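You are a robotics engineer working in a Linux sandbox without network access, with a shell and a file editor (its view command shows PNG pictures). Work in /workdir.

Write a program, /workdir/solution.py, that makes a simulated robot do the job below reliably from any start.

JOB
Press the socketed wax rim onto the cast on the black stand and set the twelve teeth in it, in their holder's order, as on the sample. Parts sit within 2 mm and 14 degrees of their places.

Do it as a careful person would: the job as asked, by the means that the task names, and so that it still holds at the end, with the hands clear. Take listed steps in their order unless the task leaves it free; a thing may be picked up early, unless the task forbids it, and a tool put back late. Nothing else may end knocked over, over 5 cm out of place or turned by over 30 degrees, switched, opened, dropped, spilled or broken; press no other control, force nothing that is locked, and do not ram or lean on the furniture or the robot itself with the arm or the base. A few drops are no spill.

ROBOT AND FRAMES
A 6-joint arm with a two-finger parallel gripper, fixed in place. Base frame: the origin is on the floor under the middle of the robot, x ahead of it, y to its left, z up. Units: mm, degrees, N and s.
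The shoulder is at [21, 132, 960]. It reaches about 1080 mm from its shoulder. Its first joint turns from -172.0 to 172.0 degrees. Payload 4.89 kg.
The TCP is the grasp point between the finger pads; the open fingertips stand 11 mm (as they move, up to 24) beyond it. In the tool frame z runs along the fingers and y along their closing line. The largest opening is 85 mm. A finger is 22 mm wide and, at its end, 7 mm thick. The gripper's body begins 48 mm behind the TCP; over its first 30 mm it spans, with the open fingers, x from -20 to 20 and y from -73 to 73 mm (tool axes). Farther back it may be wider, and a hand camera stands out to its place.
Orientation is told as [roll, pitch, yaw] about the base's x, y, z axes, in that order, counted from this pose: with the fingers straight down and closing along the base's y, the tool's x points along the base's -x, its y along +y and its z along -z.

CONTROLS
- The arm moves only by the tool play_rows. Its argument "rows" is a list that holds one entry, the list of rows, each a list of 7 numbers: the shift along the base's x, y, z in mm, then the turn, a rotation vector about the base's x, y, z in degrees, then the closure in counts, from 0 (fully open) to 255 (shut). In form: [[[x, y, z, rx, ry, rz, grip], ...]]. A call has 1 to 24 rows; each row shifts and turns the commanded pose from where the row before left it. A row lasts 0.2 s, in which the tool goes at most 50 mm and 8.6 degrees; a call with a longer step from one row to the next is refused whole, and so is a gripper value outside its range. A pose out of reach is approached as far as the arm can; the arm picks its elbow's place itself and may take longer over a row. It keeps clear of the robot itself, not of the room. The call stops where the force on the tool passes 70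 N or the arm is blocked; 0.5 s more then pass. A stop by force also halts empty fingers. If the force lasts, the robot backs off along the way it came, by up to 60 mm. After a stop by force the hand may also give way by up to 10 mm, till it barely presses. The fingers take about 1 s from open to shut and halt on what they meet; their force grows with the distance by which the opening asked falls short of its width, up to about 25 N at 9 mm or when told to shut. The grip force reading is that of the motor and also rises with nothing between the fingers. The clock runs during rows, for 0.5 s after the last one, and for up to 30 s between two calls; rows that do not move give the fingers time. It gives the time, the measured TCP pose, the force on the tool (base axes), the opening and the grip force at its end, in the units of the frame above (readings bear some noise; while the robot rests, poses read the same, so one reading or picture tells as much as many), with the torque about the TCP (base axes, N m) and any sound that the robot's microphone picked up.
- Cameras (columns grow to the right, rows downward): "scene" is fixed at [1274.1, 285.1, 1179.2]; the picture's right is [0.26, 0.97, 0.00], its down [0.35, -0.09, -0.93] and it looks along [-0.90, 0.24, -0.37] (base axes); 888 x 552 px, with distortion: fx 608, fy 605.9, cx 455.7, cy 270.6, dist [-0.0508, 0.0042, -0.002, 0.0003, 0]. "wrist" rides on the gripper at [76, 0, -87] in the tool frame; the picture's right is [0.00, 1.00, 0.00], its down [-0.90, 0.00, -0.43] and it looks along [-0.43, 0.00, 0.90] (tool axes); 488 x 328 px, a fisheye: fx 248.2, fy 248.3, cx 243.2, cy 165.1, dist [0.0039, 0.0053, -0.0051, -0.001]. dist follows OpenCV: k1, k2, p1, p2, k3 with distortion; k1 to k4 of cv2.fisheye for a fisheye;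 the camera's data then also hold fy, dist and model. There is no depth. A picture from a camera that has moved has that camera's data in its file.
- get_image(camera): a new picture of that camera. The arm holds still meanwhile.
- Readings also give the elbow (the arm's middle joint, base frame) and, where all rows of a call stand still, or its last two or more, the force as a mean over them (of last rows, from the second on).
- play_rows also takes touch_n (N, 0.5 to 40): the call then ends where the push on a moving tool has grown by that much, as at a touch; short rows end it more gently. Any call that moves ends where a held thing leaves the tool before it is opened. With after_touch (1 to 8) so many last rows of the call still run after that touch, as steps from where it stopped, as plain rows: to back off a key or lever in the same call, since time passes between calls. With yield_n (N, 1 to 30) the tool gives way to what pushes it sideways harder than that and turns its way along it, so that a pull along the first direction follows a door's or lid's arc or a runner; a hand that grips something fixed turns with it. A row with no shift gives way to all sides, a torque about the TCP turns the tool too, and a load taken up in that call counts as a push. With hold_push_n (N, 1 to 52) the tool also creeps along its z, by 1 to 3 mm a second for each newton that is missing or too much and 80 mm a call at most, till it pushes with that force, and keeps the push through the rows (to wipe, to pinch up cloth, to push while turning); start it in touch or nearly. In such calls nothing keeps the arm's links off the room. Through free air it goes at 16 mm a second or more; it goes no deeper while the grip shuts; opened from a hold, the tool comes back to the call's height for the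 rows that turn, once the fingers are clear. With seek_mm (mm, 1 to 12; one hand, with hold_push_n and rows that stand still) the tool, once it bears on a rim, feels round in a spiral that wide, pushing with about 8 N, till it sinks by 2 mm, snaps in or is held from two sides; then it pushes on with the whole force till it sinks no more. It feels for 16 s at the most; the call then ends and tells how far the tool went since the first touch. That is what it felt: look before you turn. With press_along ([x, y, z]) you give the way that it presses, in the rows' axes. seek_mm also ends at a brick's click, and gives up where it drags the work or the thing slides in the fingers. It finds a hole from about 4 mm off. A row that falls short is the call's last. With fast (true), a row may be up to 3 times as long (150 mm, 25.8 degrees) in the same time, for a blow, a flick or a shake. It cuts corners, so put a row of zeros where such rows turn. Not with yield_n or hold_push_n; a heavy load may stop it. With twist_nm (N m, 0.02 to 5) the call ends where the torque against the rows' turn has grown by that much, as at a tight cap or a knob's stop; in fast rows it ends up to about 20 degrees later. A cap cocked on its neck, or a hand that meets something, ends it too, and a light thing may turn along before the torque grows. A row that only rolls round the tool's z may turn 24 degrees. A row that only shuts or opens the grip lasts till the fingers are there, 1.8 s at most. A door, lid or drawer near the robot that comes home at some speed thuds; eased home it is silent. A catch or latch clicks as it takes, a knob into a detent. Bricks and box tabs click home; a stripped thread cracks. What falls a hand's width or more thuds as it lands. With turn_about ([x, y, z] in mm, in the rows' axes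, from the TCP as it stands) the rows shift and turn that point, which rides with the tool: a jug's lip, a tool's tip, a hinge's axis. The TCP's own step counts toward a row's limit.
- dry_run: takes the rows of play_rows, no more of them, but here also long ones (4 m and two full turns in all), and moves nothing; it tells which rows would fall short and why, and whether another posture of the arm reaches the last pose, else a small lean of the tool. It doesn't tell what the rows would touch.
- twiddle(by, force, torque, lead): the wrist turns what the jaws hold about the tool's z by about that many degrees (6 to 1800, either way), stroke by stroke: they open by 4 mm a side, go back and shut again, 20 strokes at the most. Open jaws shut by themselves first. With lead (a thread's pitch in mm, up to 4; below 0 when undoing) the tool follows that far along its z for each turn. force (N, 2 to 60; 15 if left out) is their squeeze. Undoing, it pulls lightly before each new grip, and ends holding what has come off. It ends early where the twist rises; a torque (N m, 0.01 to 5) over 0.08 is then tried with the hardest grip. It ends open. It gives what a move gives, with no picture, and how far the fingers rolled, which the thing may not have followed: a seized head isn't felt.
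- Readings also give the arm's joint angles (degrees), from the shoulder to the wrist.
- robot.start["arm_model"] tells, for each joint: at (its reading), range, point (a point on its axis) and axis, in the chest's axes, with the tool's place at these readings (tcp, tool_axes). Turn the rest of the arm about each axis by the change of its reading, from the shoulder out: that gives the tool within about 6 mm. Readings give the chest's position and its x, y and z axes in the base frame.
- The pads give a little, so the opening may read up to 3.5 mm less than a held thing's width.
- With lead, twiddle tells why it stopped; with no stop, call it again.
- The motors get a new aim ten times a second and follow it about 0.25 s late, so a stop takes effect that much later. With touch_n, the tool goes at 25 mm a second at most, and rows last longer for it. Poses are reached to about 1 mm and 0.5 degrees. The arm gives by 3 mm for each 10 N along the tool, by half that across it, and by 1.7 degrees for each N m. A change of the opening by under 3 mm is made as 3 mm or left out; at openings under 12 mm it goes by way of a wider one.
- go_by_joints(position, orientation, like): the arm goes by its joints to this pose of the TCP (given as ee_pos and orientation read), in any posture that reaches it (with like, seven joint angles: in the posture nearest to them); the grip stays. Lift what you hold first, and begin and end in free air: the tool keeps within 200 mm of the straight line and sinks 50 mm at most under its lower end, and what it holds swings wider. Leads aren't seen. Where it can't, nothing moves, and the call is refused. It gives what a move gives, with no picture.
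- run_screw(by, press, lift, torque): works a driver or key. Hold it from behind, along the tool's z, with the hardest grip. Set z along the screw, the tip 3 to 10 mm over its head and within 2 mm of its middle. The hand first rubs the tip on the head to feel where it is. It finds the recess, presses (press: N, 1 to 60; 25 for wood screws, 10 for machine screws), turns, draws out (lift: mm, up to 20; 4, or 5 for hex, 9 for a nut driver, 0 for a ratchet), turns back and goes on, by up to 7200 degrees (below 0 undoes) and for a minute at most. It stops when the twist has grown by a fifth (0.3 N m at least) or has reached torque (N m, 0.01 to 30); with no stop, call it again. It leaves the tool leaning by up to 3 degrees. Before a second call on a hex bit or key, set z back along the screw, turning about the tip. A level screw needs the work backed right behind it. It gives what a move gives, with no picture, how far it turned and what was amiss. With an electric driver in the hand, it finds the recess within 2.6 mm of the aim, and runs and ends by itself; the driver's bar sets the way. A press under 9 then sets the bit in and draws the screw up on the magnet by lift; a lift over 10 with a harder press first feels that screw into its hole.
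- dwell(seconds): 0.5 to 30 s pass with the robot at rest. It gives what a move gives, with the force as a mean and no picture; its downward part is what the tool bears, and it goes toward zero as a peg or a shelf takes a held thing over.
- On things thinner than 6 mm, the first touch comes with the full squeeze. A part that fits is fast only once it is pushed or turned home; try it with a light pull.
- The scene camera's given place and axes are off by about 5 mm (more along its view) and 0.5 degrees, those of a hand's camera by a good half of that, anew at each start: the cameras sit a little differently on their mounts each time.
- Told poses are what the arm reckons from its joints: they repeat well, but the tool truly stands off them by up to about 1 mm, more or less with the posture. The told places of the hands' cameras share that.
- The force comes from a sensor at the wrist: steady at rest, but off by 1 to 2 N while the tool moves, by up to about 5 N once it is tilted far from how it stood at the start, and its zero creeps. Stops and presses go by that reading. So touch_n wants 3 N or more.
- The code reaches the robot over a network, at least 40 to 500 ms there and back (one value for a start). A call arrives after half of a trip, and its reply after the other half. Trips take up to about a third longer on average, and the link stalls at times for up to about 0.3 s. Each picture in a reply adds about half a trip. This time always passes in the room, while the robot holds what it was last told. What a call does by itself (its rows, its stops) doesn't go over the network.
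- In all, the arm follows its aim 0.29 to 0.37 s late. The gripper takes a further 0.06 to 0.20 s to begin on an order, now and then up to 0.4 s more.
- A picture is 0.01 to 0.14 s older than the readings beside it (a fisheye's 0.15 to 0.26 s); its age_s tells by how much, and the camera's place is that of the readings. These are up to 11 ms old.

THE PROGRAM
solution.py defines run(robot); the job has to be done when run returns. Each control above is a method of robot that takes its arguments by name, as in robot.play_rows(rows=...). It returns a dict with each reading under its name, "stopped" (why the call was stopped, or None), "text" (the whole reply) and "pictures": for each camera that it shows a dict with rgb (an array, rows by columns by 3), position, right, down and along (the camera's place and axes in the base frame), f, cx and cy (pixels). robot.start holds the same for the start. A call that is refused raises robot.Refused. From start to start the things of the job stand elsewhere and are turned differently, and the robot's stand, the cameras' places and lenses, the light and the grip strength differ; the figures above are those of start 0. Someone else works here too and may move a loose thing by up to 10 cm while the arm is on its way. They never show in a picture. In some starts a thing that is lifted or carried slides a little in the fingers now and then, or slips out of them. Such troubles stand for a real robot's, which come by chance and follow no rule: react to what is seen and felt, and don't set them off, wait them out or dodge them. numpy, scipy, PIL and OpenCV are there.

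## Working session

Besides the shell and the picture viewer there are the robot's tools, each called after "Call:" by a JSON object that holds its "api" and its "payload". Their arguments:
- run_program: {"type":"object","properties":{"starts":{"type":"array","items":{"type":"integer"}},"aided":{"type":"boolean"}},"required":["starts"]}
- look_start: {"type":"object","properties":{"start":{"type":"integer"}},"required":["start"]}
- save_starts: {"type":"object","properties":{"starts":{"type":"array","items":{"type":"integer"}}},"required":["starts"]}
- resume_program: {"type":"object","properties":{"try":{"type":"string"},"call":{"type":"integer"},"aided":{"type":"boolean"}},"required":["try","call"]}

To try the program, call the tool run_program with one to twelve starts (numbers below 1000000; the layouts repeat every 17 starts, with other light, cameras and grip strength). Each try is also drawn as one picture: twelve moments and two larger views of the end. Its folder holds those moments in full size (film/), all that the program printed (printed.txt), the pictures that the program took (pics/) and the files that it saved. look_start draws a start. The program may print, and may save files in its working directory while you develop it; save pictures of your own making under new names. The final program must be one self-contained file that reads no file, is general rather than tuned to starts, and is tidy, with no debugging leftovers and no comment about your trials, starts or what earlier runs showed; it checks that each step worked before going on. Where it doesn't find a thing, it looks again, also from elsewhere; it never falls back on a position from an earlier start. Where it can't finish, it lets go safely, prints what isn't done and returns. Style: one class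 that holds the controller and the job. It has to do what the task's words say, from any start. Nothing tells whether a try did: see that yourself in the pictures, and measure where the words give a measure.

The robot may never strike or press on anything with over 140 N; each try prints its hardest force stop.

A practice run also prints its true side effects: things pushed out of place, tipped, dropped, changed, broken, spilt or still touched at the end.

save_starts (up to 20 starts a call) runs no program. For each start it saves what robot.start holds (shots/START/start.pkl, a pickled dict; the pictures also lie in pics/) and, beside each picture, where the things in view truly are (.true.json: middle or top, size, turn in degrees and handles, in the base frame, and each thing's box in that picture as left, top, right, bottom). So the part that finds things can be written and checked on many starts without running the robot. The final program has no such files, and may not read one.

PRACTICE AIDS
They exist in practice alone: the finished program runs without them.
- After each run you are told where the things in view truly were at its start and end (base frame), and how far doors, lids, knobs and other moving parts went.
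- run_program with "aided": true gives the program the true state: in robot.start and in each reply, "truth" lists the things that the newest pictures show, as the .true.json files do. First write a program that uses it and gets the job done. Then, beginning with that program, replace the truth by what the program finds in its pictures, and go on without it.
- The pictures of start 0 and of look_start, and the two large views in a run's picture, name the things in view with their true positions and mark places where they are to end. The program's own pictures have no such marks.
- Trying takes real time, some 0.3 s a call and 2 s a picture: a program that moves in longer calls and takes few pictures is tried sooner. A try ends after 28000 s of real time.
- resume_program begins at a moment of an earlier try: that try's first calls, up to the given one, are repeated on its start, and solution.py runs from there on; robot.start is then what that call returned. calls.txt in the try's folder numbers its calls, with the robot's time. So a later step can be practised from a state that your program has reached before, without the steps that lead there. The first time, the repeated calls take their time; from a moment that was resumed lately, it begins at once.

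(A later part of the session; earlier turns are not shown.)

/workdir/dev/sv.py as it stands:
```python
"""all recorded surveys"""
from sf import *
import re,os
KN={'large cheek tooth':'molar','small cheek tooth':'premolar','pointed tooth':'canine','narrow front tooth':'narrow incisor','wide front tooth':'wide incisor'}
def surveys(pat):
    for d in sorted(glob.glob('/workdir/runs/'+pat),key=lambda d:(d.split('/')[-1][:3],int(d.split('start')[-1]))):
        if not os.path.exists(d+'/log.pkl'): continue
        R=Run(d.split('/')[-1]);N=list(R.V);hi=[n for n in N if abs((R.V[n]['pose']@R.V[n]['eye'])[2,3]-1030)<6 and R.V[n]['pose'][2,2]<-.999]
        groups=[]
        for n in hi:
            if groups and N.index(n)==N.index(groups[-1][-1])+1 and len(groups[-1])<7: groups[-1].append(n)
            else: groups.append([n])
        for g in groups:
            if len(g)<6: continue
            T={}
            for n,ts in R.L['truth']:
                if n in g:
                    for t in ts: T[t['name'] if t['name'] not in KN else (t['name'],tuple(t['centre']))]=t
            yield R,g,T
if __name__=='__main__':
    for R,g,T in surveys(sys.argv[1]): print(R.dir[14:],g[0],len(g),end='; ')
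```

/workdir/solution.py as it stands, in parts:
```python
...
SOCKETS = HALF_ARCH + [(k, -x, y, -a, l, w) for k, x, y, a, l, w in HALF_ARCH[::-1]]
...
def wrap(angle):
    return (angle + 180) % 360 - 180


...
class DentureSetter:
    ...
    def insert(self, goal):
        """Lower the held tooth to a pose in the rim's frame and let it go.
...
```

View /workdir/dev/end_a.png

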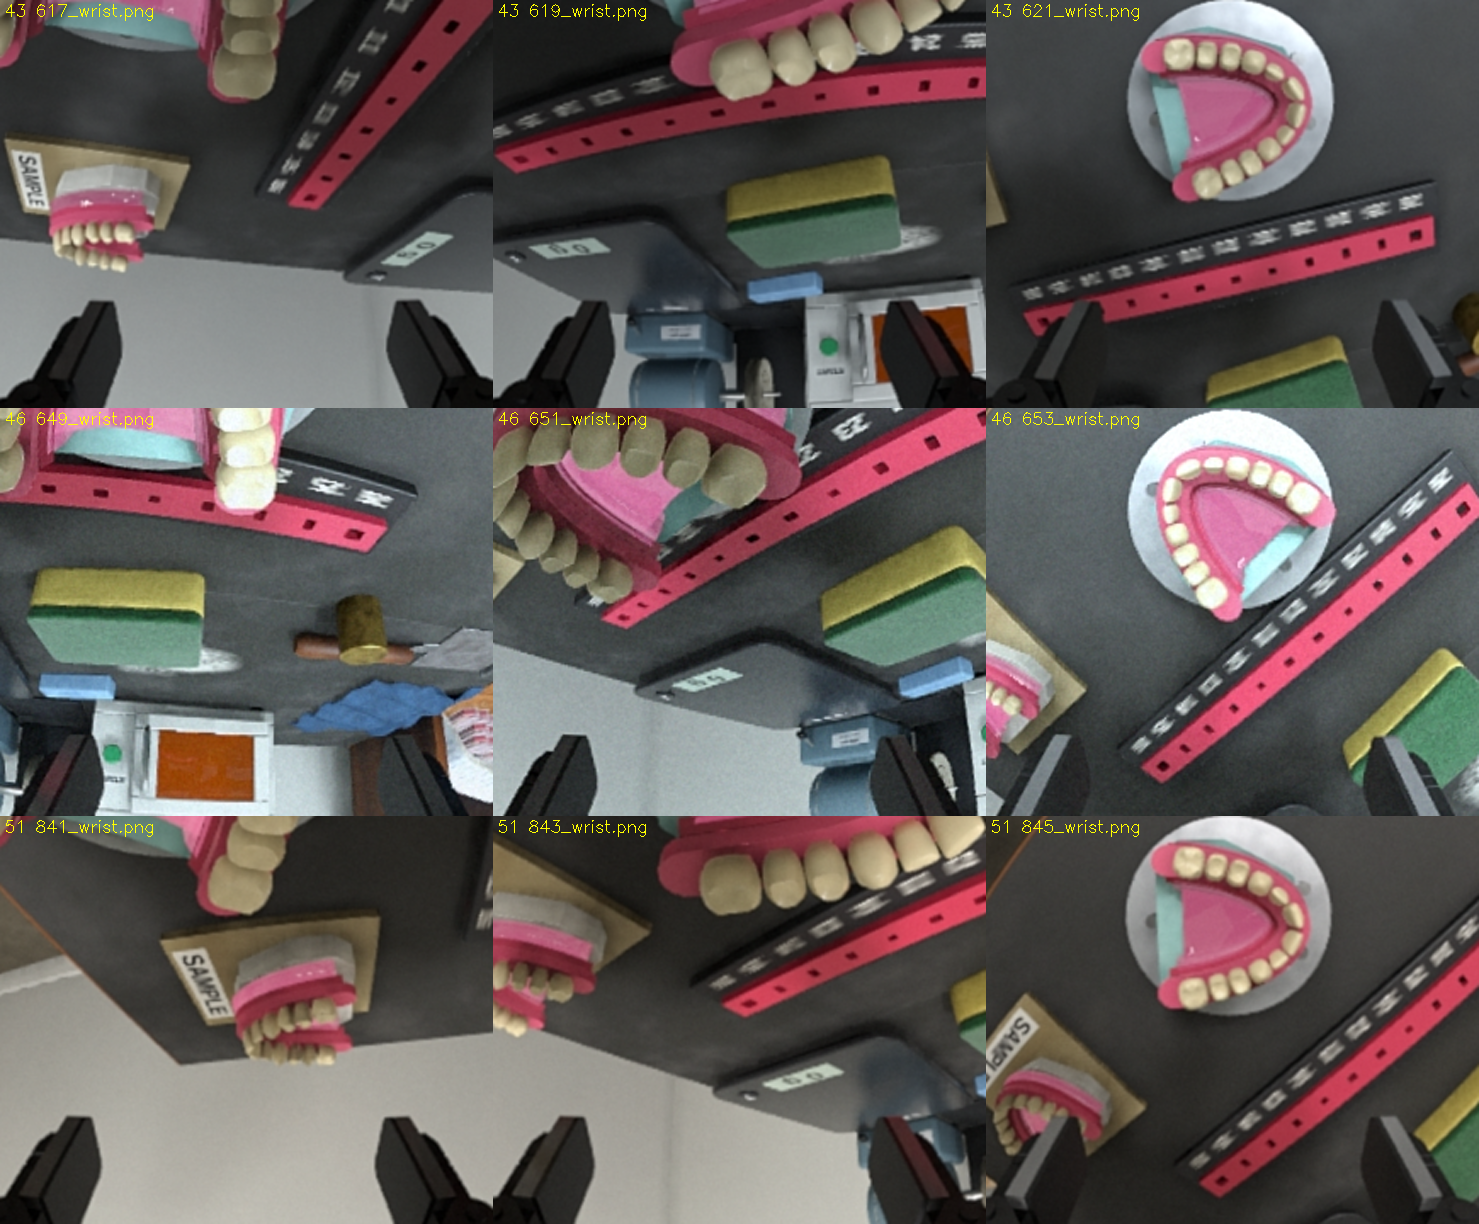

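View /workdir/dev/s46_early.png

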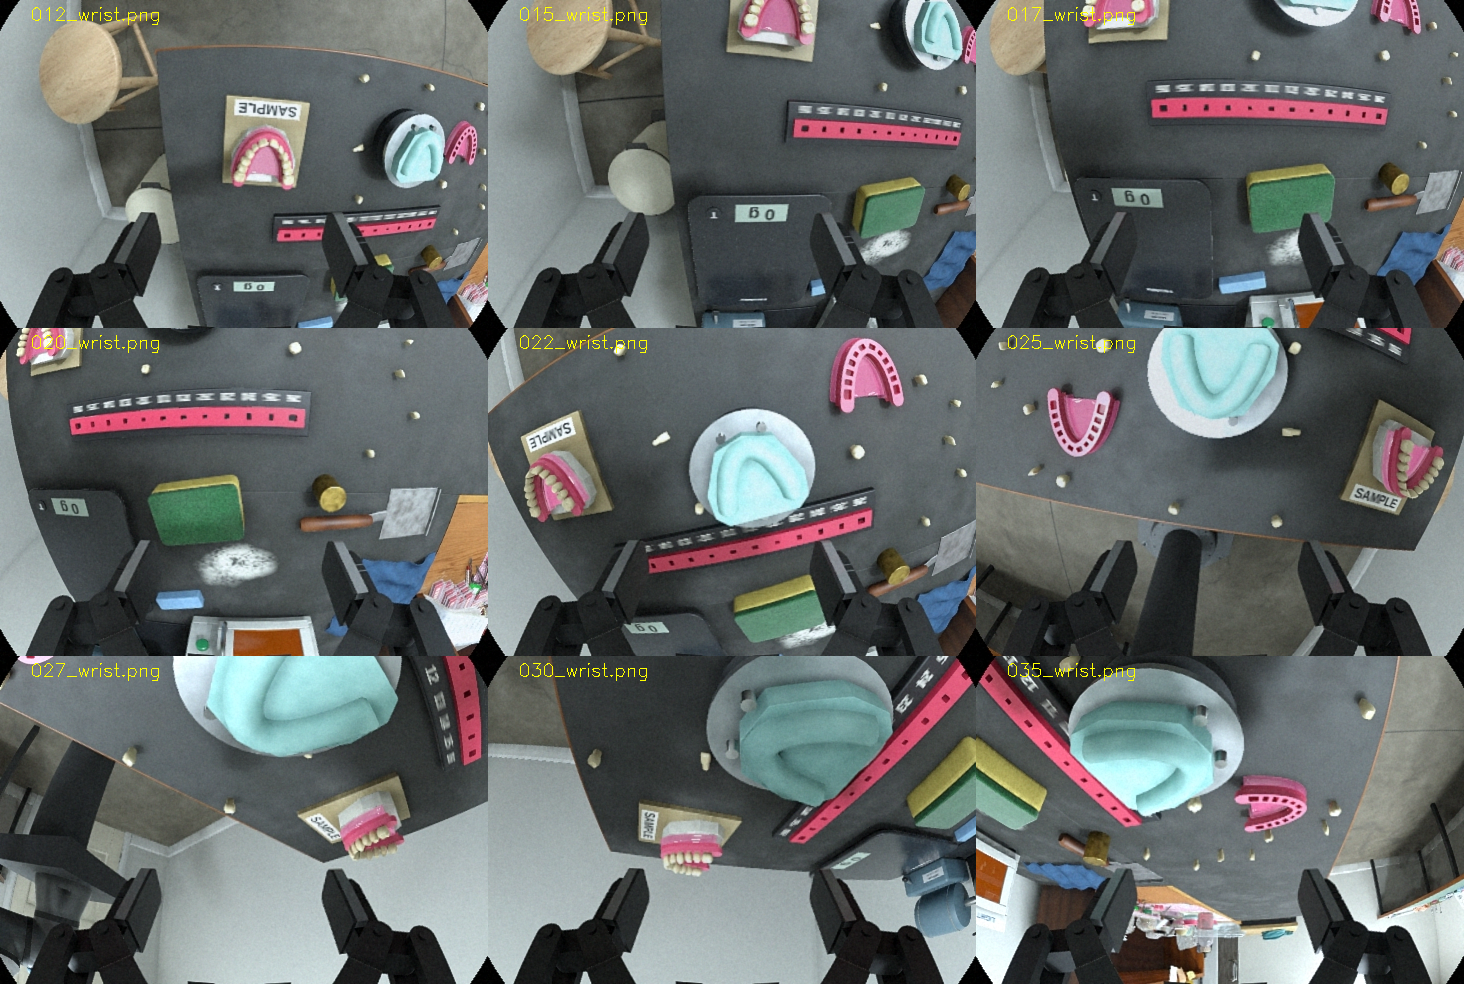

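```bash
cd /workdir; cat > dev/endcheck.py <<'E'
import sys; sys.path.insert(0,'/workdir')
import numpy as np, solution as S
K={'M':'molar','P':'premolar','C':'canine','N':'narrow incisor','W':'wide incisor'}
D={
41:("707 369 64","710 368 65","M706 396 -36;P702 351 -5;P719 385 134;C711 350 3;N718 352 17;W726 356 40;W730 364 89;N728 372 114;C724 379 -53;P713 390 139;P695 352 170;M686 354 -15"),
42:("578 327 -49","576 325 -48","M603 318 -148;P562 339 -117;P588 310 21;C559 331 70;N558 324 84;W558 315 -72;W564 308 155;N573 307 -178;C580 308 -167;P595 313 -153;P566 345 -123;M572 353 52"),
43:("668 333 -139","666 335 -139","M659 308 121;P651 323 109;P655 316 116;C649 331 102;W650 347 -114;W657 353 17;C672 351 160;P680 348 151;P686 344 -32;M694 339 -39"),
44:("562 481 -40","560 479 -40","M588 476 41;P547 497 -114;P581 470 -145;C567 463 21;N542 475 92;W551 461 -16;W544 466 116;N559 460 7;C543 483 -100;P544 491 71;P574 466 -152;M552 506 -118"),
45:("599 314 129","601 315 128","M603 287 47;P613 301 59;P590 331 -165;C597 333 8;N619 315 -101;W619 324 -77;W613 331 152;N605 333 175;C617 308 -114;P609 294 53;P583 328 22;M574 324 28"),
46:("508 444 -43","507 442 -42","M499 469 -122;P491 454 -111;P526 432 -147;C512 426 18;N488 439 89;W490 430 -67;W496 424 -17;C489 446 79;P520 429 -153;P494 461 -117;M534 438 38"),
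47:("636 235 -7","636 232 -6","M661 245 -106;P615 241 -80;P617 233 105;C651 222 55;N624 219 127;W630 213 150;W639 212 19;N646 216 43;C620 226 -66;P655 229 -116;P658 236 -111;M614 250 -85"),
48:("589 363 69","591 362 69","M568 345 170;P598 380 -42;P578 344 175;C604 374 -50;N601 346 21;W611 360 -86;W608 351 45;N608 367 -62;C593 344 -171;P592 384 -35;P585 344 179;M585 389 -30"),
49:("485 494 43","487 492 42","M459 488 -37;P467 482 -33;P473 478 154;C481 475 -19;N488 473 173;W504 480 65;W497 474 17;N505 489 89;C504 496 -79;P502 504 111;P499 511 -64;M494 519 120"),
50:("659 385 -42","658 383 -42","M650 410 58;P643 395 69;P678 373 -147;C663 366 19;N639 379 91;W648 365 -17;W641 371 113;N656 365 -174;C640 387 79;P671 369 27;P646 402 63;M685 378 -143"),
51:("643 477 -180","643 480 -179","M619 464 81;P664 474 106;P621 473 -105;C658 488 122;N631 494 -131;W647 500 -24;W637 500 25;C627 488 -117;P662 481 -66;P623 480 71;M666 464 -79"),
52:("536 386 53","538 385 55","M512 374 154;P528 369 -14;P521 371 -19;C536 367 -7;N544 367 -173;W552 369 30;W557 377 -101;N557 385 104;C554 393 -67;P550 400 -56;P545 406 -53;M539 413 -45")}
def loc(o,p):
    a=np.radians(o[2]);d=np.array(p[:2])-o[:2];return np.array([np.cos(a)*d[0]+np.sin(a)*d[1],-np.sin(a)*d[0]+np.cos(a)*d[1]])
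R={}
for s,(st,rim,ts) in D.items():
    st=np.array(st.split(),float);rim=np.array(rim.split(),float);out=[]
    for t in ts.split(';'):
        p=np.array(t[1:].split(),float);q=loc(rim,p)
        i=min(range(12),key=lambda i:np.hypot(*(q-S.SOCKETS[i][1:3])))
        out.append((i,S.SOCKETS[i][0]==K[t[0]],q-S.SOCKETS[i][1:3],(p[2]-rim[2]-S.SOCKETS[i][3]+90)%180-90))
    R[s]=(loc(st,rim),S.wrap(rim[2]-st[2]),out)
print('mean offset',np.mean([o[2] for r in R.values() for o in r[2]],0).round(2))
for s,(ro,ra,out) in R.items():
    print(s,'rim on stand',ro.round(1),ra,'| listed',len({o[0] for o in out}),'kinds ok',all(o[1] for o in out),'max mm %.1f'%max(np.hypot(*o[2]) for o in out),'max deg %.0f'%max(abs(o[3]) for o in out))
E
python dev/endcheck.py; rm -rf __pycache__
python - <<'E'
import glob,re,cv2,numpy as np
ims=[]
for s in range(41,53):
    f=sorted(glob.glob(f'/workdir/runs/032_start{s}/pics/*_wrist.png'),key=lambda f:int(re.findall(r'(\d+)_wrist',f)[0]))[-1]
    im=cv2.resize(cv2.imread(f)[0:160,164:324],None,fx=2.2,fy=2.2,interpolation=cv2.INTER_CUBIC);cv2.putText(im,str(s),(4,20),0,0.7,(0,255,255),2);ims.append(im)
cv2.imwrite('/workdir/dev/end_all.png',np.vstack([np.hstack(ims[i:i+4]) for i in (0,4,8)]))
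E
grep -nE "open\(|truth|imwrite|pickle|np\.load|np\.save|^class |^def run|print\(" solution.py; grep -niE "#.*(start [0-9]|trial|earlier run|debug)" solution.py; sed -n 140,146p solution.py
```

```text
mean offset [-0.02  3.06]
41 rim on stand [ 0.4 -3.1] 1.0 | listed 11 kinds ok True max mm 4.0 max deg 4
42 rim on stand [ 0.2 -2.8] 1.0 | listed 12 kinds ok True max mm 3.9 max deg 2
43 rim on stand [ 0.2 -2.8] 0.0 | listed 10 kinds ok True max mm 4.1 max deg 1
44 rim on stand [-0.2 -2.8] 0.0 | listed 12 kinds ok True max mm 3.7 max deg 2
45 rim on stand [-0.5 -2.2] -1.0 | listed 12 kinds ok True max mm 3.8 max deg 2
46 rim on stand [ 0.6 -2.1] 1.0 | listed 11 kinds ok True max mm 3.3 max deg 2
47 rim on stand [ 0.4 -3. ] 1.0 | listed 12 kinds ok True max mm 3.9 max deg 1
48 rim on stand [-0.2 -2.2] 0.0 | listed 11 kinds ok True max mm 4.0 max deg 5
49 rim on stand [ 0.1 -2.8] -1.0 | listed 12 kinds ok True max mm 3.7 max deg 2
50 rim on stand [ 0.6 -2.2] 0.0 | listed 12 kinds ok True max mm 3.3 max deg 2
51 rim on stand [-0. -3.] 1.0 | listed 10 kinds ok True max mm 4.4 max deg 4
52 rim on stand [ 0.4 -2.2] 2.0 | listed 12 kinds ok True max mm 3.3 max deg 3
325:class DentureSetter:
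727:    def footprint(self, views, channel, height):
733:        red = self.footprint(views, "red", 13)
745:        points = np.argwhere(self.footprint(views, "red", 0) > 0.12)[:, ::-1] - MAP
759:        mask = (self.footprint(views, "colour", 1) > 0.12).astype(np.uint8)
831:                                     * (self.footprint(views, "colour", 49) > 0.08))
842:            score, pose = self.lone_spot(pink * (self.footprint(views, "warm", height - 5) > 0.12))
1610:                print(f"Trouble: {trouble}.")
1646:            print(f"Gave up: {trouble}.")
1649:        print("Not done: " + ", ".join(missing) if missing else "The rim and all teeth are set.")
1652:def run(robot):
def tooth_angle(a, b):
    """The angle between two poses of a tooth, whose front is like its back."""
    return min(norm(turn_between(a, b)), norm(turn_between(a @ HALF_TURN, b)))


DOWN = frame(pitch=180)
HALF_TURN = frame(yaw=180)
```

View /workdir/dev/end_all.png

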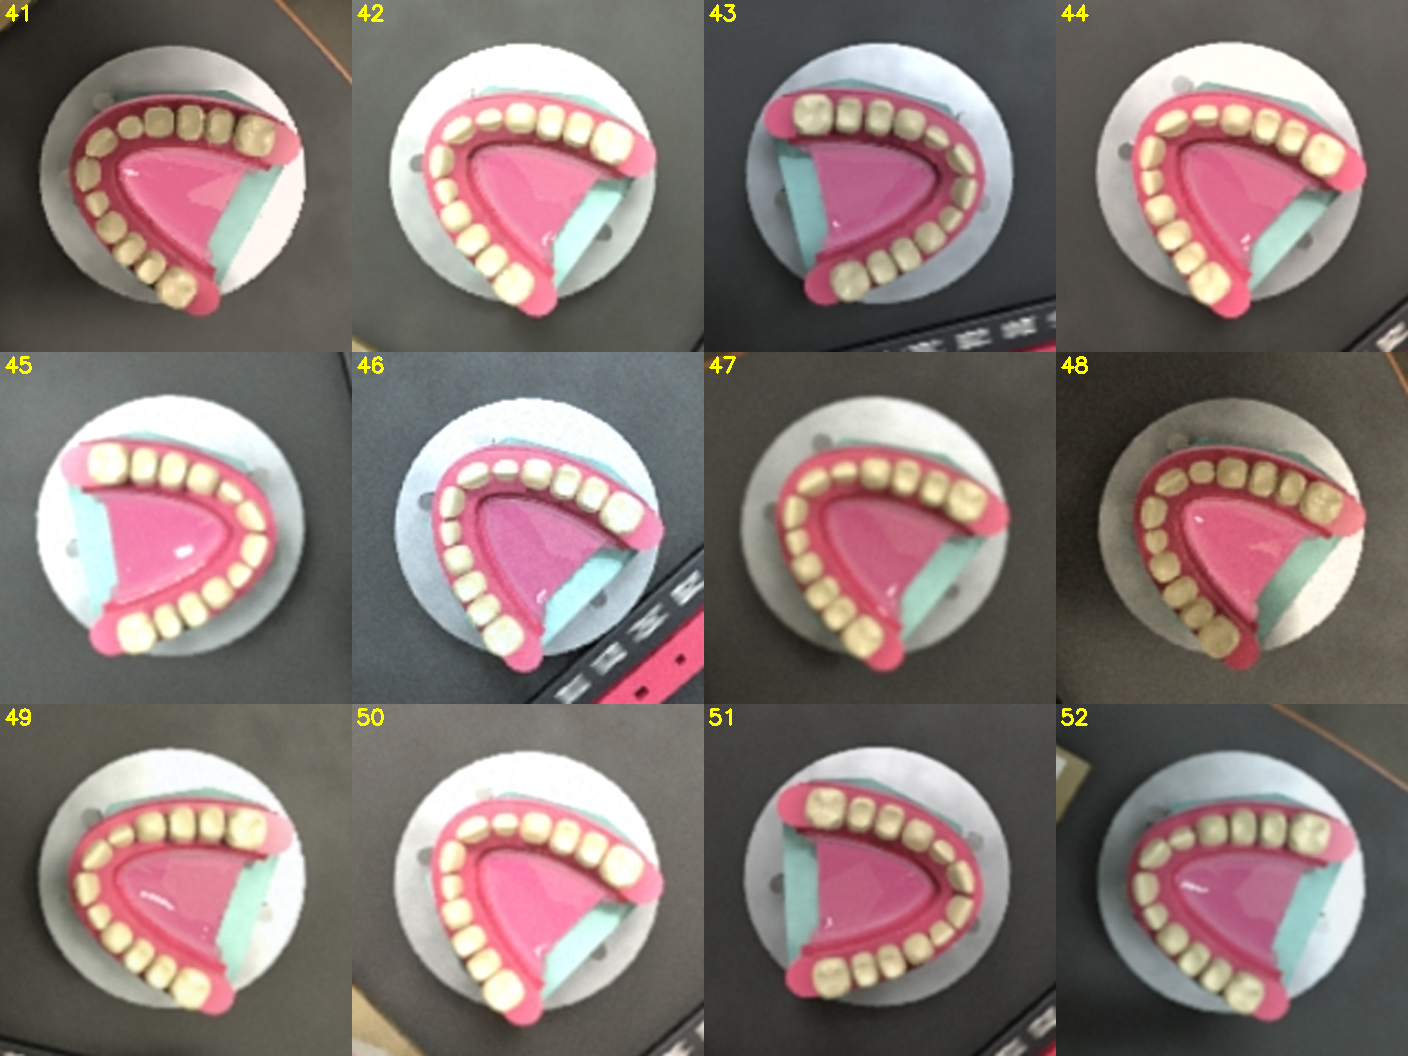

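View /workdir/runs/032_start42/film.png

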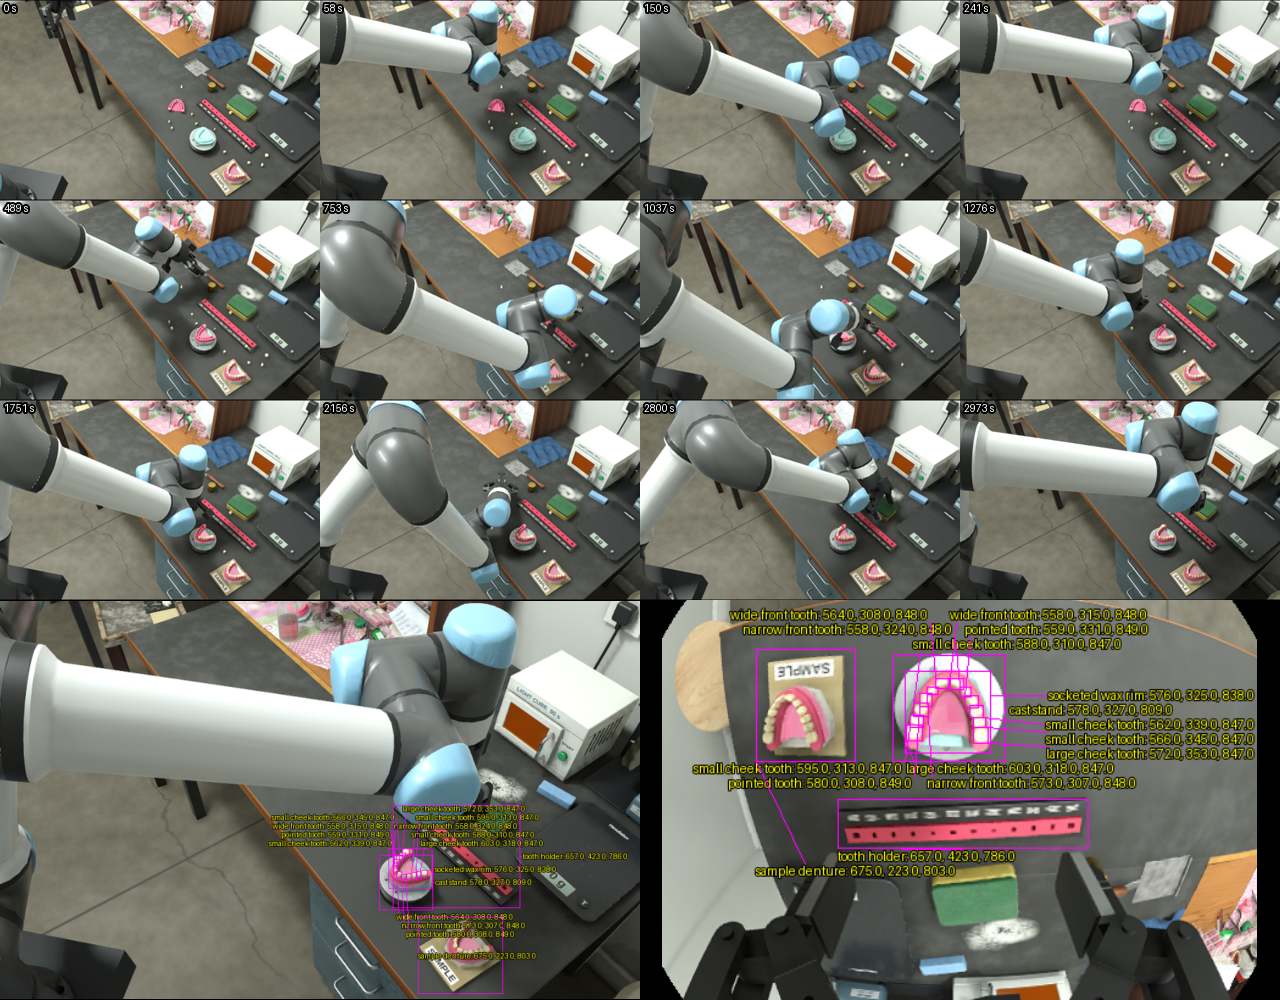

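```bash
cd /workdir; cat dev/ck.py | head -50; grep -n "def rim_\|def cast_\|^RIM\|^CAST" solution.py; sed -n '/^def rim_/,/^def [a-qs-z]/p' solution.py | head -60; ls dev | tr '\n' ' ' | cut -c1-1500
```

```text
"""final truth of aided runs against the sockets"""
from sv import *
for d in sorted(glob.glob('/workdir/runs/'+sys.argv[1]),key=lambda d:(d.split('/')[-1][:3],int(d.split('start')[-1]))):
    L=pickle.load(open(d+'/log.pkl','rb'));ts=L['truth'][-1][1]
    rim=[t for t in ts if 'rim' in t['name']];teeth=[t for t in ts if t['name'] in KN and t['centre'][2]>835]
    if not rim: print(d[14:],'no rim');continue
    P=frame(rim[0]['centre'],rim[0]['yaw']);S=[P@socket_pose(i) for i in range(12)];c=np.mean([t['centre'] for t in teeth],0)-np.mean([s[:3,3] for s in S],0)
    out=[]
    for i,s in enumerate(S):
        t=min(teeth,key=lambda t:norm((t['centre']-s[:3,3]-c)[:2]))
        out.append((KN[t['name']]==SOCKETS[i][0],norm((t['centre']-s[:3,3]-c)[:2]),abs(wrap(2*(t['yaw']-heading(s[:3,0]))))/2,t['tilt'],t['foot_top_z'][0]))
    o=np.array(out,float);rv=[l for l in open(d+'/trace.txt') if 'review' in l]
    print(d[14:],len(teeth),'kinds',int(o[:,0].sum()),'max off/yaw/tilt',o[:,1:4].max(0).round(1),'foot',o[:,4].min(),o[:,4].max(),'red',max(map(float,rv[-1].split('[')[1].split(']')[0].split())) if rv else '')
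28:RIM_HEIGHT = 15.7
172:def rim_edges():
1228:    def rim_grasp(self, seat):
1284:    def rim_holds(self):
def rim_edges():
    """Points on the edges of the rim's top face, and normals off the face."""
    line, out = arch(np.linspace(-1.3, 1.3, 53))
    points, normals = [line + 5.9 * out, line - 5.9 * out], [out, -out]
    cap = ring(0, 1, 1)[:17]
    for side in (1, -1):
        points.append((24.6 * side, 20.4, 0) + 5.85 * cap)
        normals.append(cap)
    sides = np.array([(1, 0, 0), (0, 1, 0), (-1, 0, 0), (0, -1, 0)])
    for (_, x, y, direction, length, width), share in product(SOCKETS, (-0.5, 0, 0.5)):
        pose = frame((x, y, 0), direction)
        square = sides + share * np.roll(sides, 1, axis=0)
        points.append(place(pose, square * (length / 2, width / 2, 0)))
        normals.append(-sides @ pose[:3, :3].T)
    return np.vstack(points), np.vstack(normals)


@lru_cache(None)
def solids(kind):
ba1.py ba2.py ba3.py ba4.py base.py ck.py dr.py e1.py e10.py e11.py e12.py e13.py e14.py e15.py e2.py e3.py e4.py e5.py e6.py e7.py e8.py e9.py ed.py end_a.png end_all.png endcheck.py f.txt fake.py g1.py g2.py g3.py g4.py gr.py hooks.py hv.py iv.py lastpics.py lay.py main.py main_c3.bak main_c4.bak main_c5.bak mk.sh mkres.py o1.py o2.py s46_early.png sf.py sh.pkl stop1.py sv.py t0.py t1.py t10.py t11.py t12.py t13.py t14.py t15.py t16.py t17.py t18.py t19.py t2.py t20.py t21.py t3.py t4.py t5.py t6.py t7.py t8.py t9.py tr.sh util.py vis.py x1.py x2.py x3.py x4.py x5.py 
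```

```bash
cd /workdir; python - <<'E'
import glob,re,cv2,json,numpy as np
# closest views of the two wide front teeth, in tries where one of them is half turned
out=[]
for s,c in ((42,(561,311.5,850)),(43,(653.5,350,850)),(50,(644.5,368,850))):
    fs=sorted(glob.glob(f'/workdir/runs/032_start{s}/pics/*_wrist.png'),key=lambda f:int(re.findall(r'(\d+)_wrist',f)[0]))
    fs=fs[-32:] if s!=42 else fs[-260:]
    c=np.array(c,float);cand=[]
    for f in fs:
        j=json.load(open(f[:-3]+'json'));d=c-j['position'];q=np.array([d@j['right'],d@j['down'],d@j['along']])
        r=np.hypot(*q[:2]);th=np.arctan2(r,q[2]);u=j['cx']+j['f']*th*q[0]/r;v=j['cy']+j['f']*th*q[1]/r
        if 60<u<428 and 18<v<200 and np.linalg.norm(d)<110:cand.append((np.linalg.norm(d),f,u,v))
    row=[]
    for d,f,u,v in sorted(cand)[:4]:
        im=cv2.resize(cv2.getRectSubPix(cv2.imread(f),(120,90),(float(u),float(v))),None,fx=3,fy=3,interpolation=cv2.INTER_CUBIC)
        cv2.putText(im,f"{s} {f.split('/')[-1][:-10]}",(4,18),0,0.6,(0,255,255),1);row.append(im)
    while len(row)<4:row.append(np.zeros((270,360,3),np.uint8))
    out.append(np.hstack(row))
cv2.imwrite('/workdir/dev/flip_check.png',np.vstack(out))
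E
```

```text
(no output)
```

View /workdir/dev/flip_check.png

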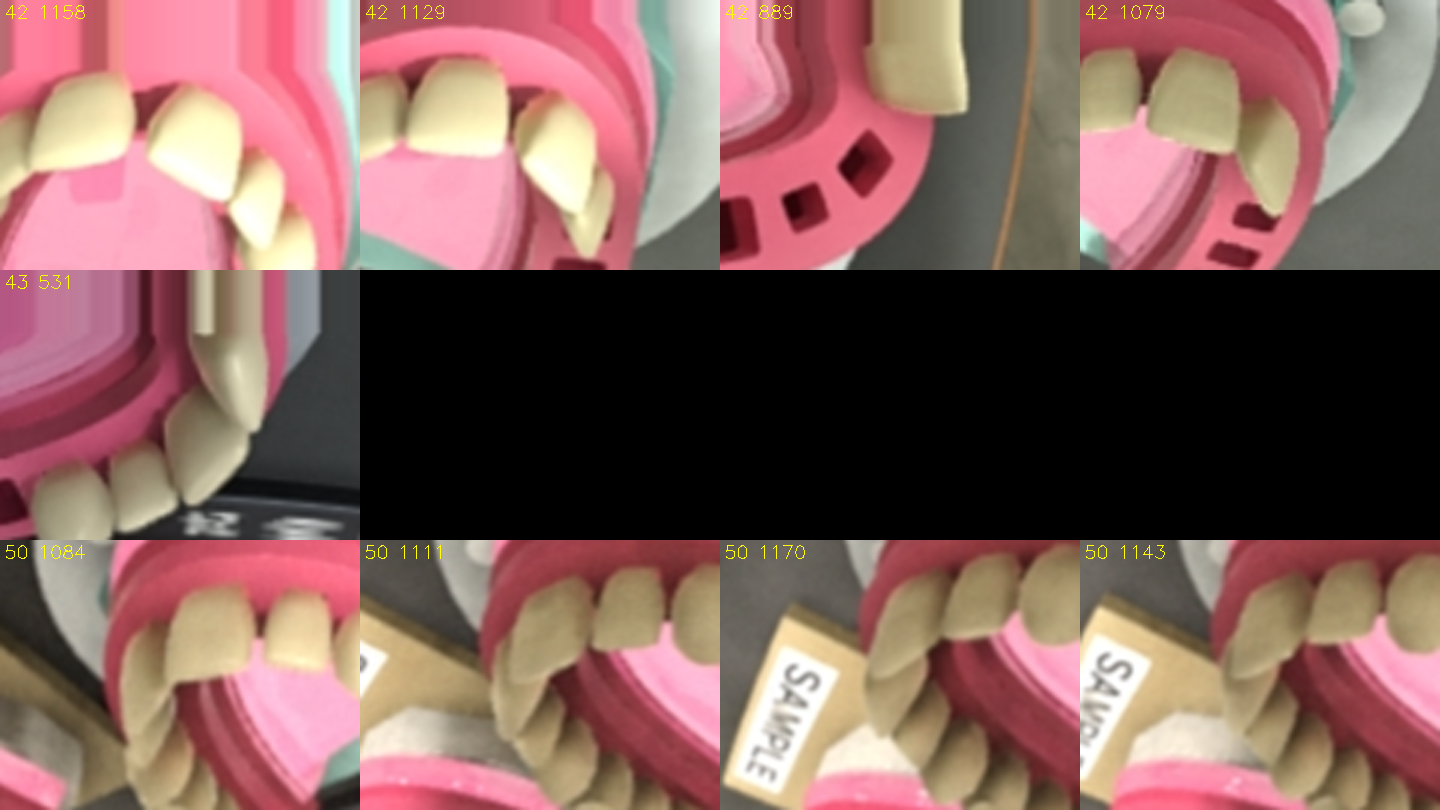

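```bash
cd /workdir; cat > dev/endcheck2.py <<'E'
import sys,io,contextlib,glob,re,json,cv2
sys.dont_write_bytecode=True
sys.path.insert(0,'/workdir/dev')
with contextlib.redirect_stdout(io.StringIO()):
    from endcheck import *
def proj(j,P):
    d=np.atleast_2d(P)-j['position'];q=np.stack([d@j['right'],d@j['down'],d@j['along']],1)
    Km=np.array([[j['f'],0,j['cx']],[0,j.get('fy',j['f']),j['cy']],[0,0,1]])
    return cv2.fisheye.projectPoints(q[None],np.zeros(3),np.zeros(3),Km,np.array(j['dist'],float))[0][0]
tiles=[]
for s,(st,rim,ts) in D.items():
    rim=np.array(rim.split(),float);T=[(t[0],np.array(t[1:].split(),float)) for t in ts.split(';')]
    res=[]
    for k,p in T:
        q=loc(rim,p)-(0,3.06);i=min(range(12),key=lambda i:np.hypot(*(q-S.SOCKETS[i][1:3])))
        res.append((i,S.SOCKETS[i][0]==K[k],np.hypot(*(q-S.SOCKETS[i][1:3])),abs((p[2]-rim[2]-S.SOCKETS[i][3]+90)%180-90)))
    print(s,'listed',len({r[0] for r in res}),'kinds',all(r[1] for r in res),'max mm %.1f deg %.0f'%(max(r[2] for r in res),max(r[3] for r in res)))
    P=np.array([[*p[:2],845.5] for _,p in T]);c=P.mean(0);best=None
    for f in sorted(glob.glob(f'/workdir/runs/032_start{s}/pics/*_wrist.png'),key=lambda f:int(re.findall(r'(\d+)_wrist',f)[0]))[:170]:
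        j=json.load(open(f[:-3]+'json'));d=np.array(j['position'])-c;n=np.linalg.norm(d)
        if n>190 or d[2]/n<0.9 or -d@j['along']<0:continue
        uv=proj(j,P)
        if uv[:,1].min()<8 or uv[:,1].max()>185 or uv[:,0].min()<60 or uv[:,0].max()>430:continue
        im=cv2.imread(f);px=im[uv[:,1].round().astype(int),uv[:,0].round().astype(int)].astype(float)
        if (px[:,2]>1.25*px[:,1]).all() and (best is None or n<best[0]):best=(n,f,im,uv)
    if best is None:tiles.append(np.zeros((360,360,3),np.uint8));continue
    n,f,im,uv=best;m=uv.mean(0)
    t=cv2.resize(cv2.getRectSubPix(im,(120,120),tuple(map(float,m))),None,fx=3,fy=3,interpolation=cv2.INTER_CUBIC)
    for u in (uv-m)*3+179.5:cv2.circle(t,tuple(u.round().astype(int).tolist()),2,(0,255,0),-1)
    cv2.putText(t,f"{s} {f.split('/')[-1][:-10]}",(4,18),0,0.6,(255,0,0),2);tiles.append(t)
cv2.imwrite('/workdir/dev/socket_check.png',np.vstack([np.hstack(tiles[i:i+4]) for i in (0,4,8)]))
E
python dev/endcheck2.py; cmp solution.py runs/032_start52/solution.py && echo "solution.py is the tested one"
```

```text
41 listed 12 kinds True max mm 1.2 deg 1
42 listed 12 kinds True max mm 0.8 deg 2
43 listed 10 kinds True max mm 1.2 deg 1
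44 listed 12 kinds True max mm 0.9 deg 2
45 listed 12 kinds True max mm 1.1 deg 2
46 listed 11 kinds True max mm 1.3 deg 2
47 listed 12 kinds True max mm 0.9 deg 1
48 listed 12 kinds True max mm 1.1 deg 2
49 listed 12 kinds True max mm 0.8 deg 2
50 listed 12 kinds True max mm 1.1 deg 2
51 listed 11 kinds True max mm 1.4 deg 2
52 listed 12 kinds True max mm 0.8 deg 3
solution.py is the tested one
```

View /workdir/dev/socket_check.png

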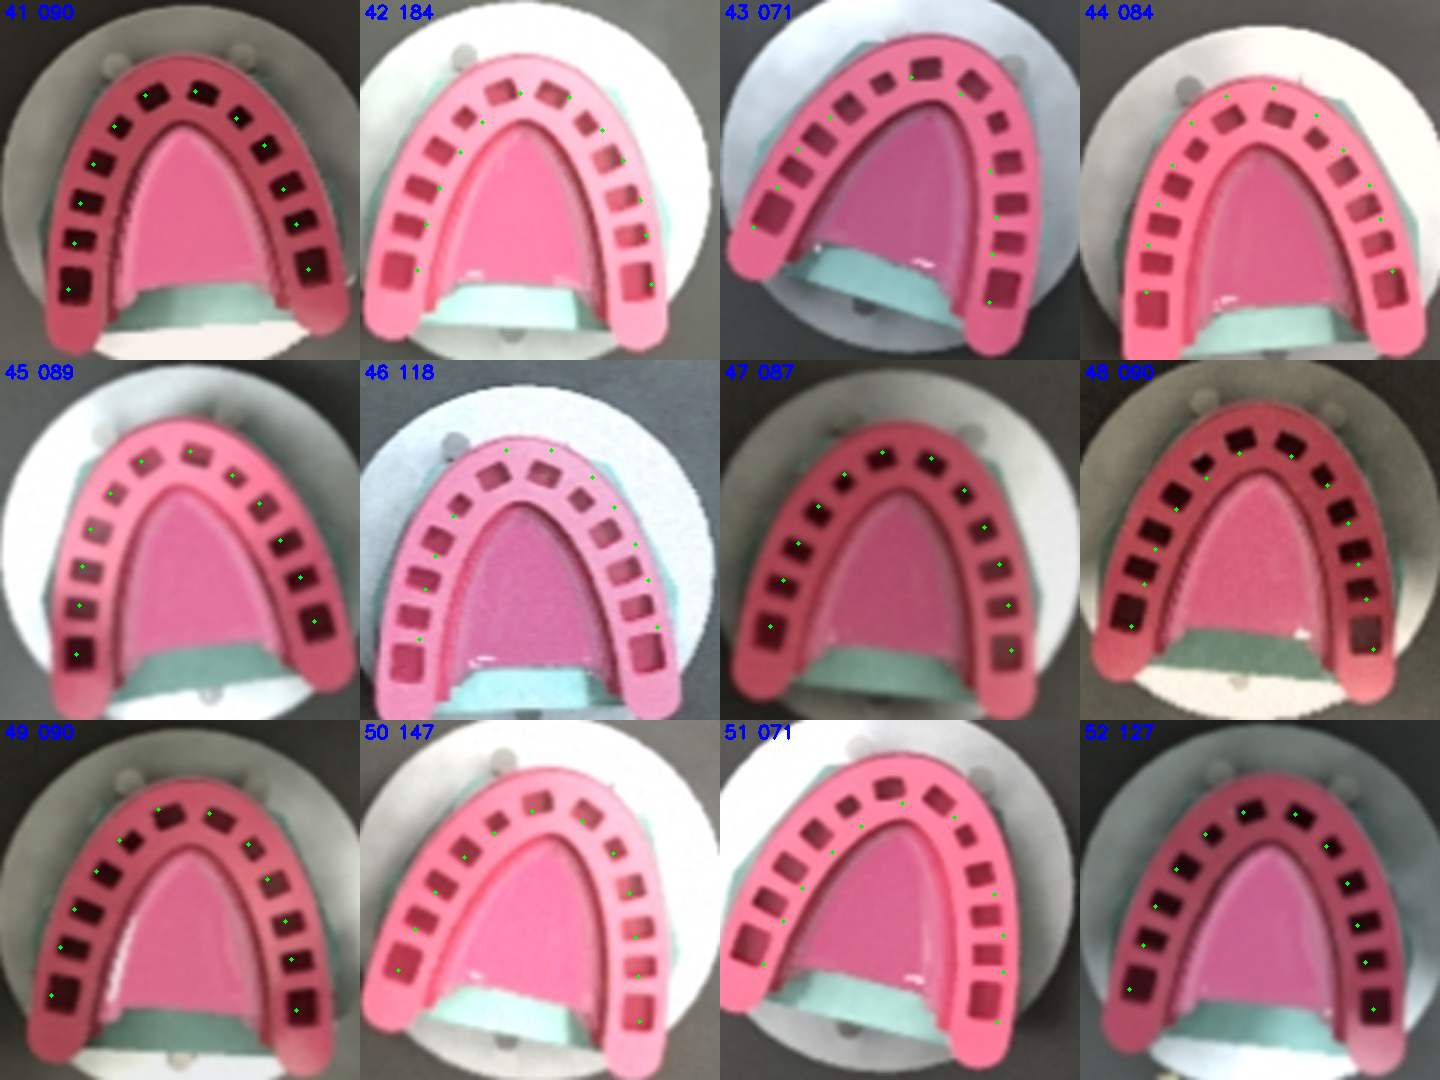

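```bash
cd /workdir; python - <<'E'
src=open('/workdir/dev/endcheck2.py').read()
src=src[:src.index("    if best is None:tiles")].replace("    print(s,'listed'","    (s,'listed'")
src+='''
    def shift(score,uv):
        g=np.arange(-9,9.1,.25);X,Y=np.meshgrid(g,g)
        tot=sum(cv2.remap(score,(X+u).astype('f4'),(Y+v).astype('f4'),cv2.INTER_LINEAR) for u,v in uv)
        k=np.unravel_index(tot.argmax(),tot.shape);return np.array([X[k],Y[k]])
    n,f,im,uv=best
    dark=cv2.morphologyEx(im[...,2],cv2.MORPH_BLACKHAT,np.ones((15,15),np.uint8)).astype('f4')
    a=shift(cv2.GaussianBlur(dark,(0,0),3),uv)*n/248
    f2=sorted(glob.glob(f'/workdir/runs/032_start{s}/pics/*_wrist.png'),key=lambda f:int(re.findall(r'(\\d+)_wrist',f)[0]))[-1]
    j=json.load(open(f2[:-3]+'json'));i2=cv2.imread(f2).astype('f4');P2=P+(0,0,4.5)
    tooth=((i2[...,1]-i2[...,0]>0.06*i2[...,1])&(i2[...,2]<1.3*i2[...,1])&(i2[...,2]>=i2[...,1])&(i2[...,1]>70)).astype('f4')
    b=shift(cv2.GaussianBlur(tooth,(0,0),4),proj(j,P2))*np.linalg.norm(P2.mean(0)-j['position'])/248
    print(s,'sockets',a.round(1),'teeth',b.round(1),'tooth - socket %.1f mm'%np.linalg.norm(a-b))
'''
exec(src)
E
cmp solution.py runs/032_start52/solution.py && echo "solution.py is the tested one"
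```

```text
41 sockets [ 1.1 -0.1] teeth [2.  0.7] tooth - socket 1.3 mm
42 sockets [-2.8 -0.4] teeth [-3.2  0.9] tooth - socket 1.4 mm
43 sockets [ 3.  -2.2] teeth [ 3.1 -1.8] tooth - socket 0.4 mm
44 sockets [0.7 3.9] teeth [0.3 3.9] tooth - socket 0.4 mm
45 sockets [0.7 0.6] teeth [0.3 1.5] tooth - socket 1.0 mm
46 sockets [-1.6  4.8] teeth [0.9 5.4] tooth - socket 2.6 mm
47 sockets [-0.3  1.1] teeth [0.3 0.7] tooth - socket 0.7 mm
48 sockets [-0.4 -2.6] teeth [-1.  -1.9] tooth - socket 0.9 mm
49 sockets [1.7 0.7] teeth [1.5 1.3] tooth - socket 0.6 mm
50 sockets [ 1.  -1.6] teeth [-0.4 -2. ] tooth - socket 1.5 mm
51 sockets [-3.1 -3.6] teeth [-2.8 -3.7] tooth - socket 0.4 mm
52 sockets [ 1.3 -0.3] teeth [1.3 0. ] tooth - socket 0.3 mm
solution.py is the tested one
```

```bash
cd /workdir; python - <<'E'
src=open('/workdir/dev/endcheck2.py').read()
exec(src[:src.index("tiles=[]")])
f='/workdir/runs/032_start46/pics/653_wrist.png'
j=json.load(open(f[:-3]+'json'));im=cv2.imread(f);i2=im.astype('f4')
P=np.array([[*map(float,t[1:].split()[:2]),850] for t in D[46][2].split(';')])
n=np.linalg.norm(P.mean(0)-j['position']);uv=proj(j,P)+np.array([-1.6,4.8])*248/n
mask=((i2[...,1]-i2[...,0]>0.06*i2[...,1])&(i2[...,2]<1.3*i2[...,1])&(i2[...,2]>=i2[...,1])&(i2[...,1]>70))
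b=im.copy();b[mask]=(255,0,0);m=uv.mean(0);out=[]
for x in (im,b):
    t=cv2.resize(cv2.getRectSubPix(x,(120,120),tuple(map(float,m))),None,fx=5,fy=5,interpolation=cv2.INTER_CUBIC)
    for u in (uv-m)*5+299.5:cv2.circle(t,tuple(u.round().astype(int).tolist()),3,(0,160,0),-1)
    out.append(t)
cv2.imwrite('/workdir/dev/s46_check.png',np.hstack(out));print('px per mm',5*248/n)
E
```

```text
px per mm 8.299882342133683
```

View /workdir/dev/s46_check.png

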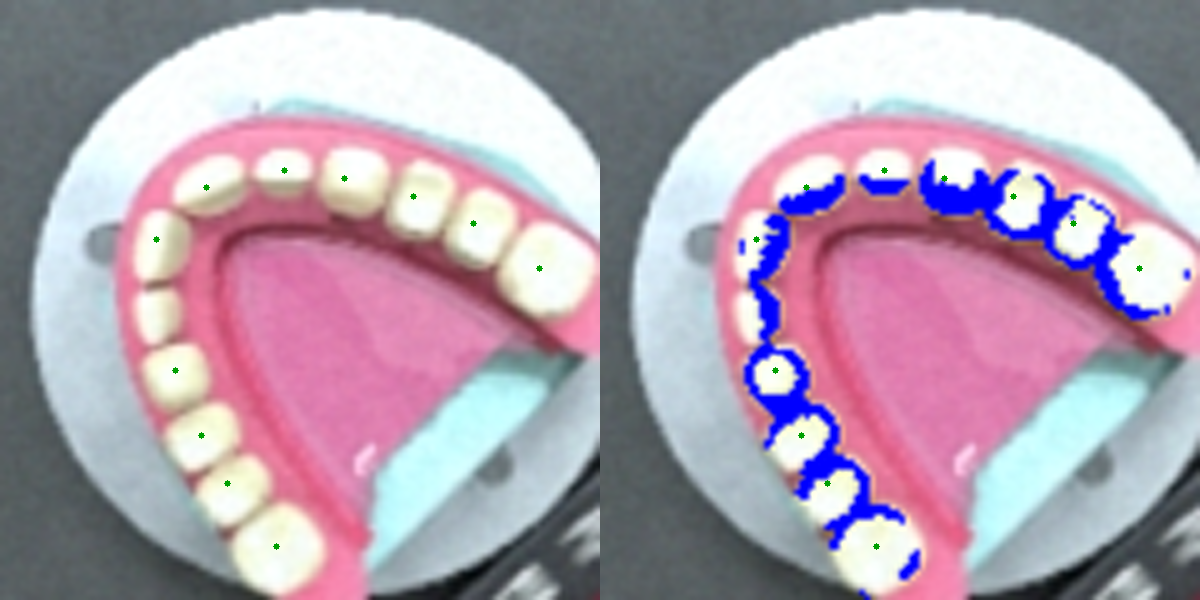

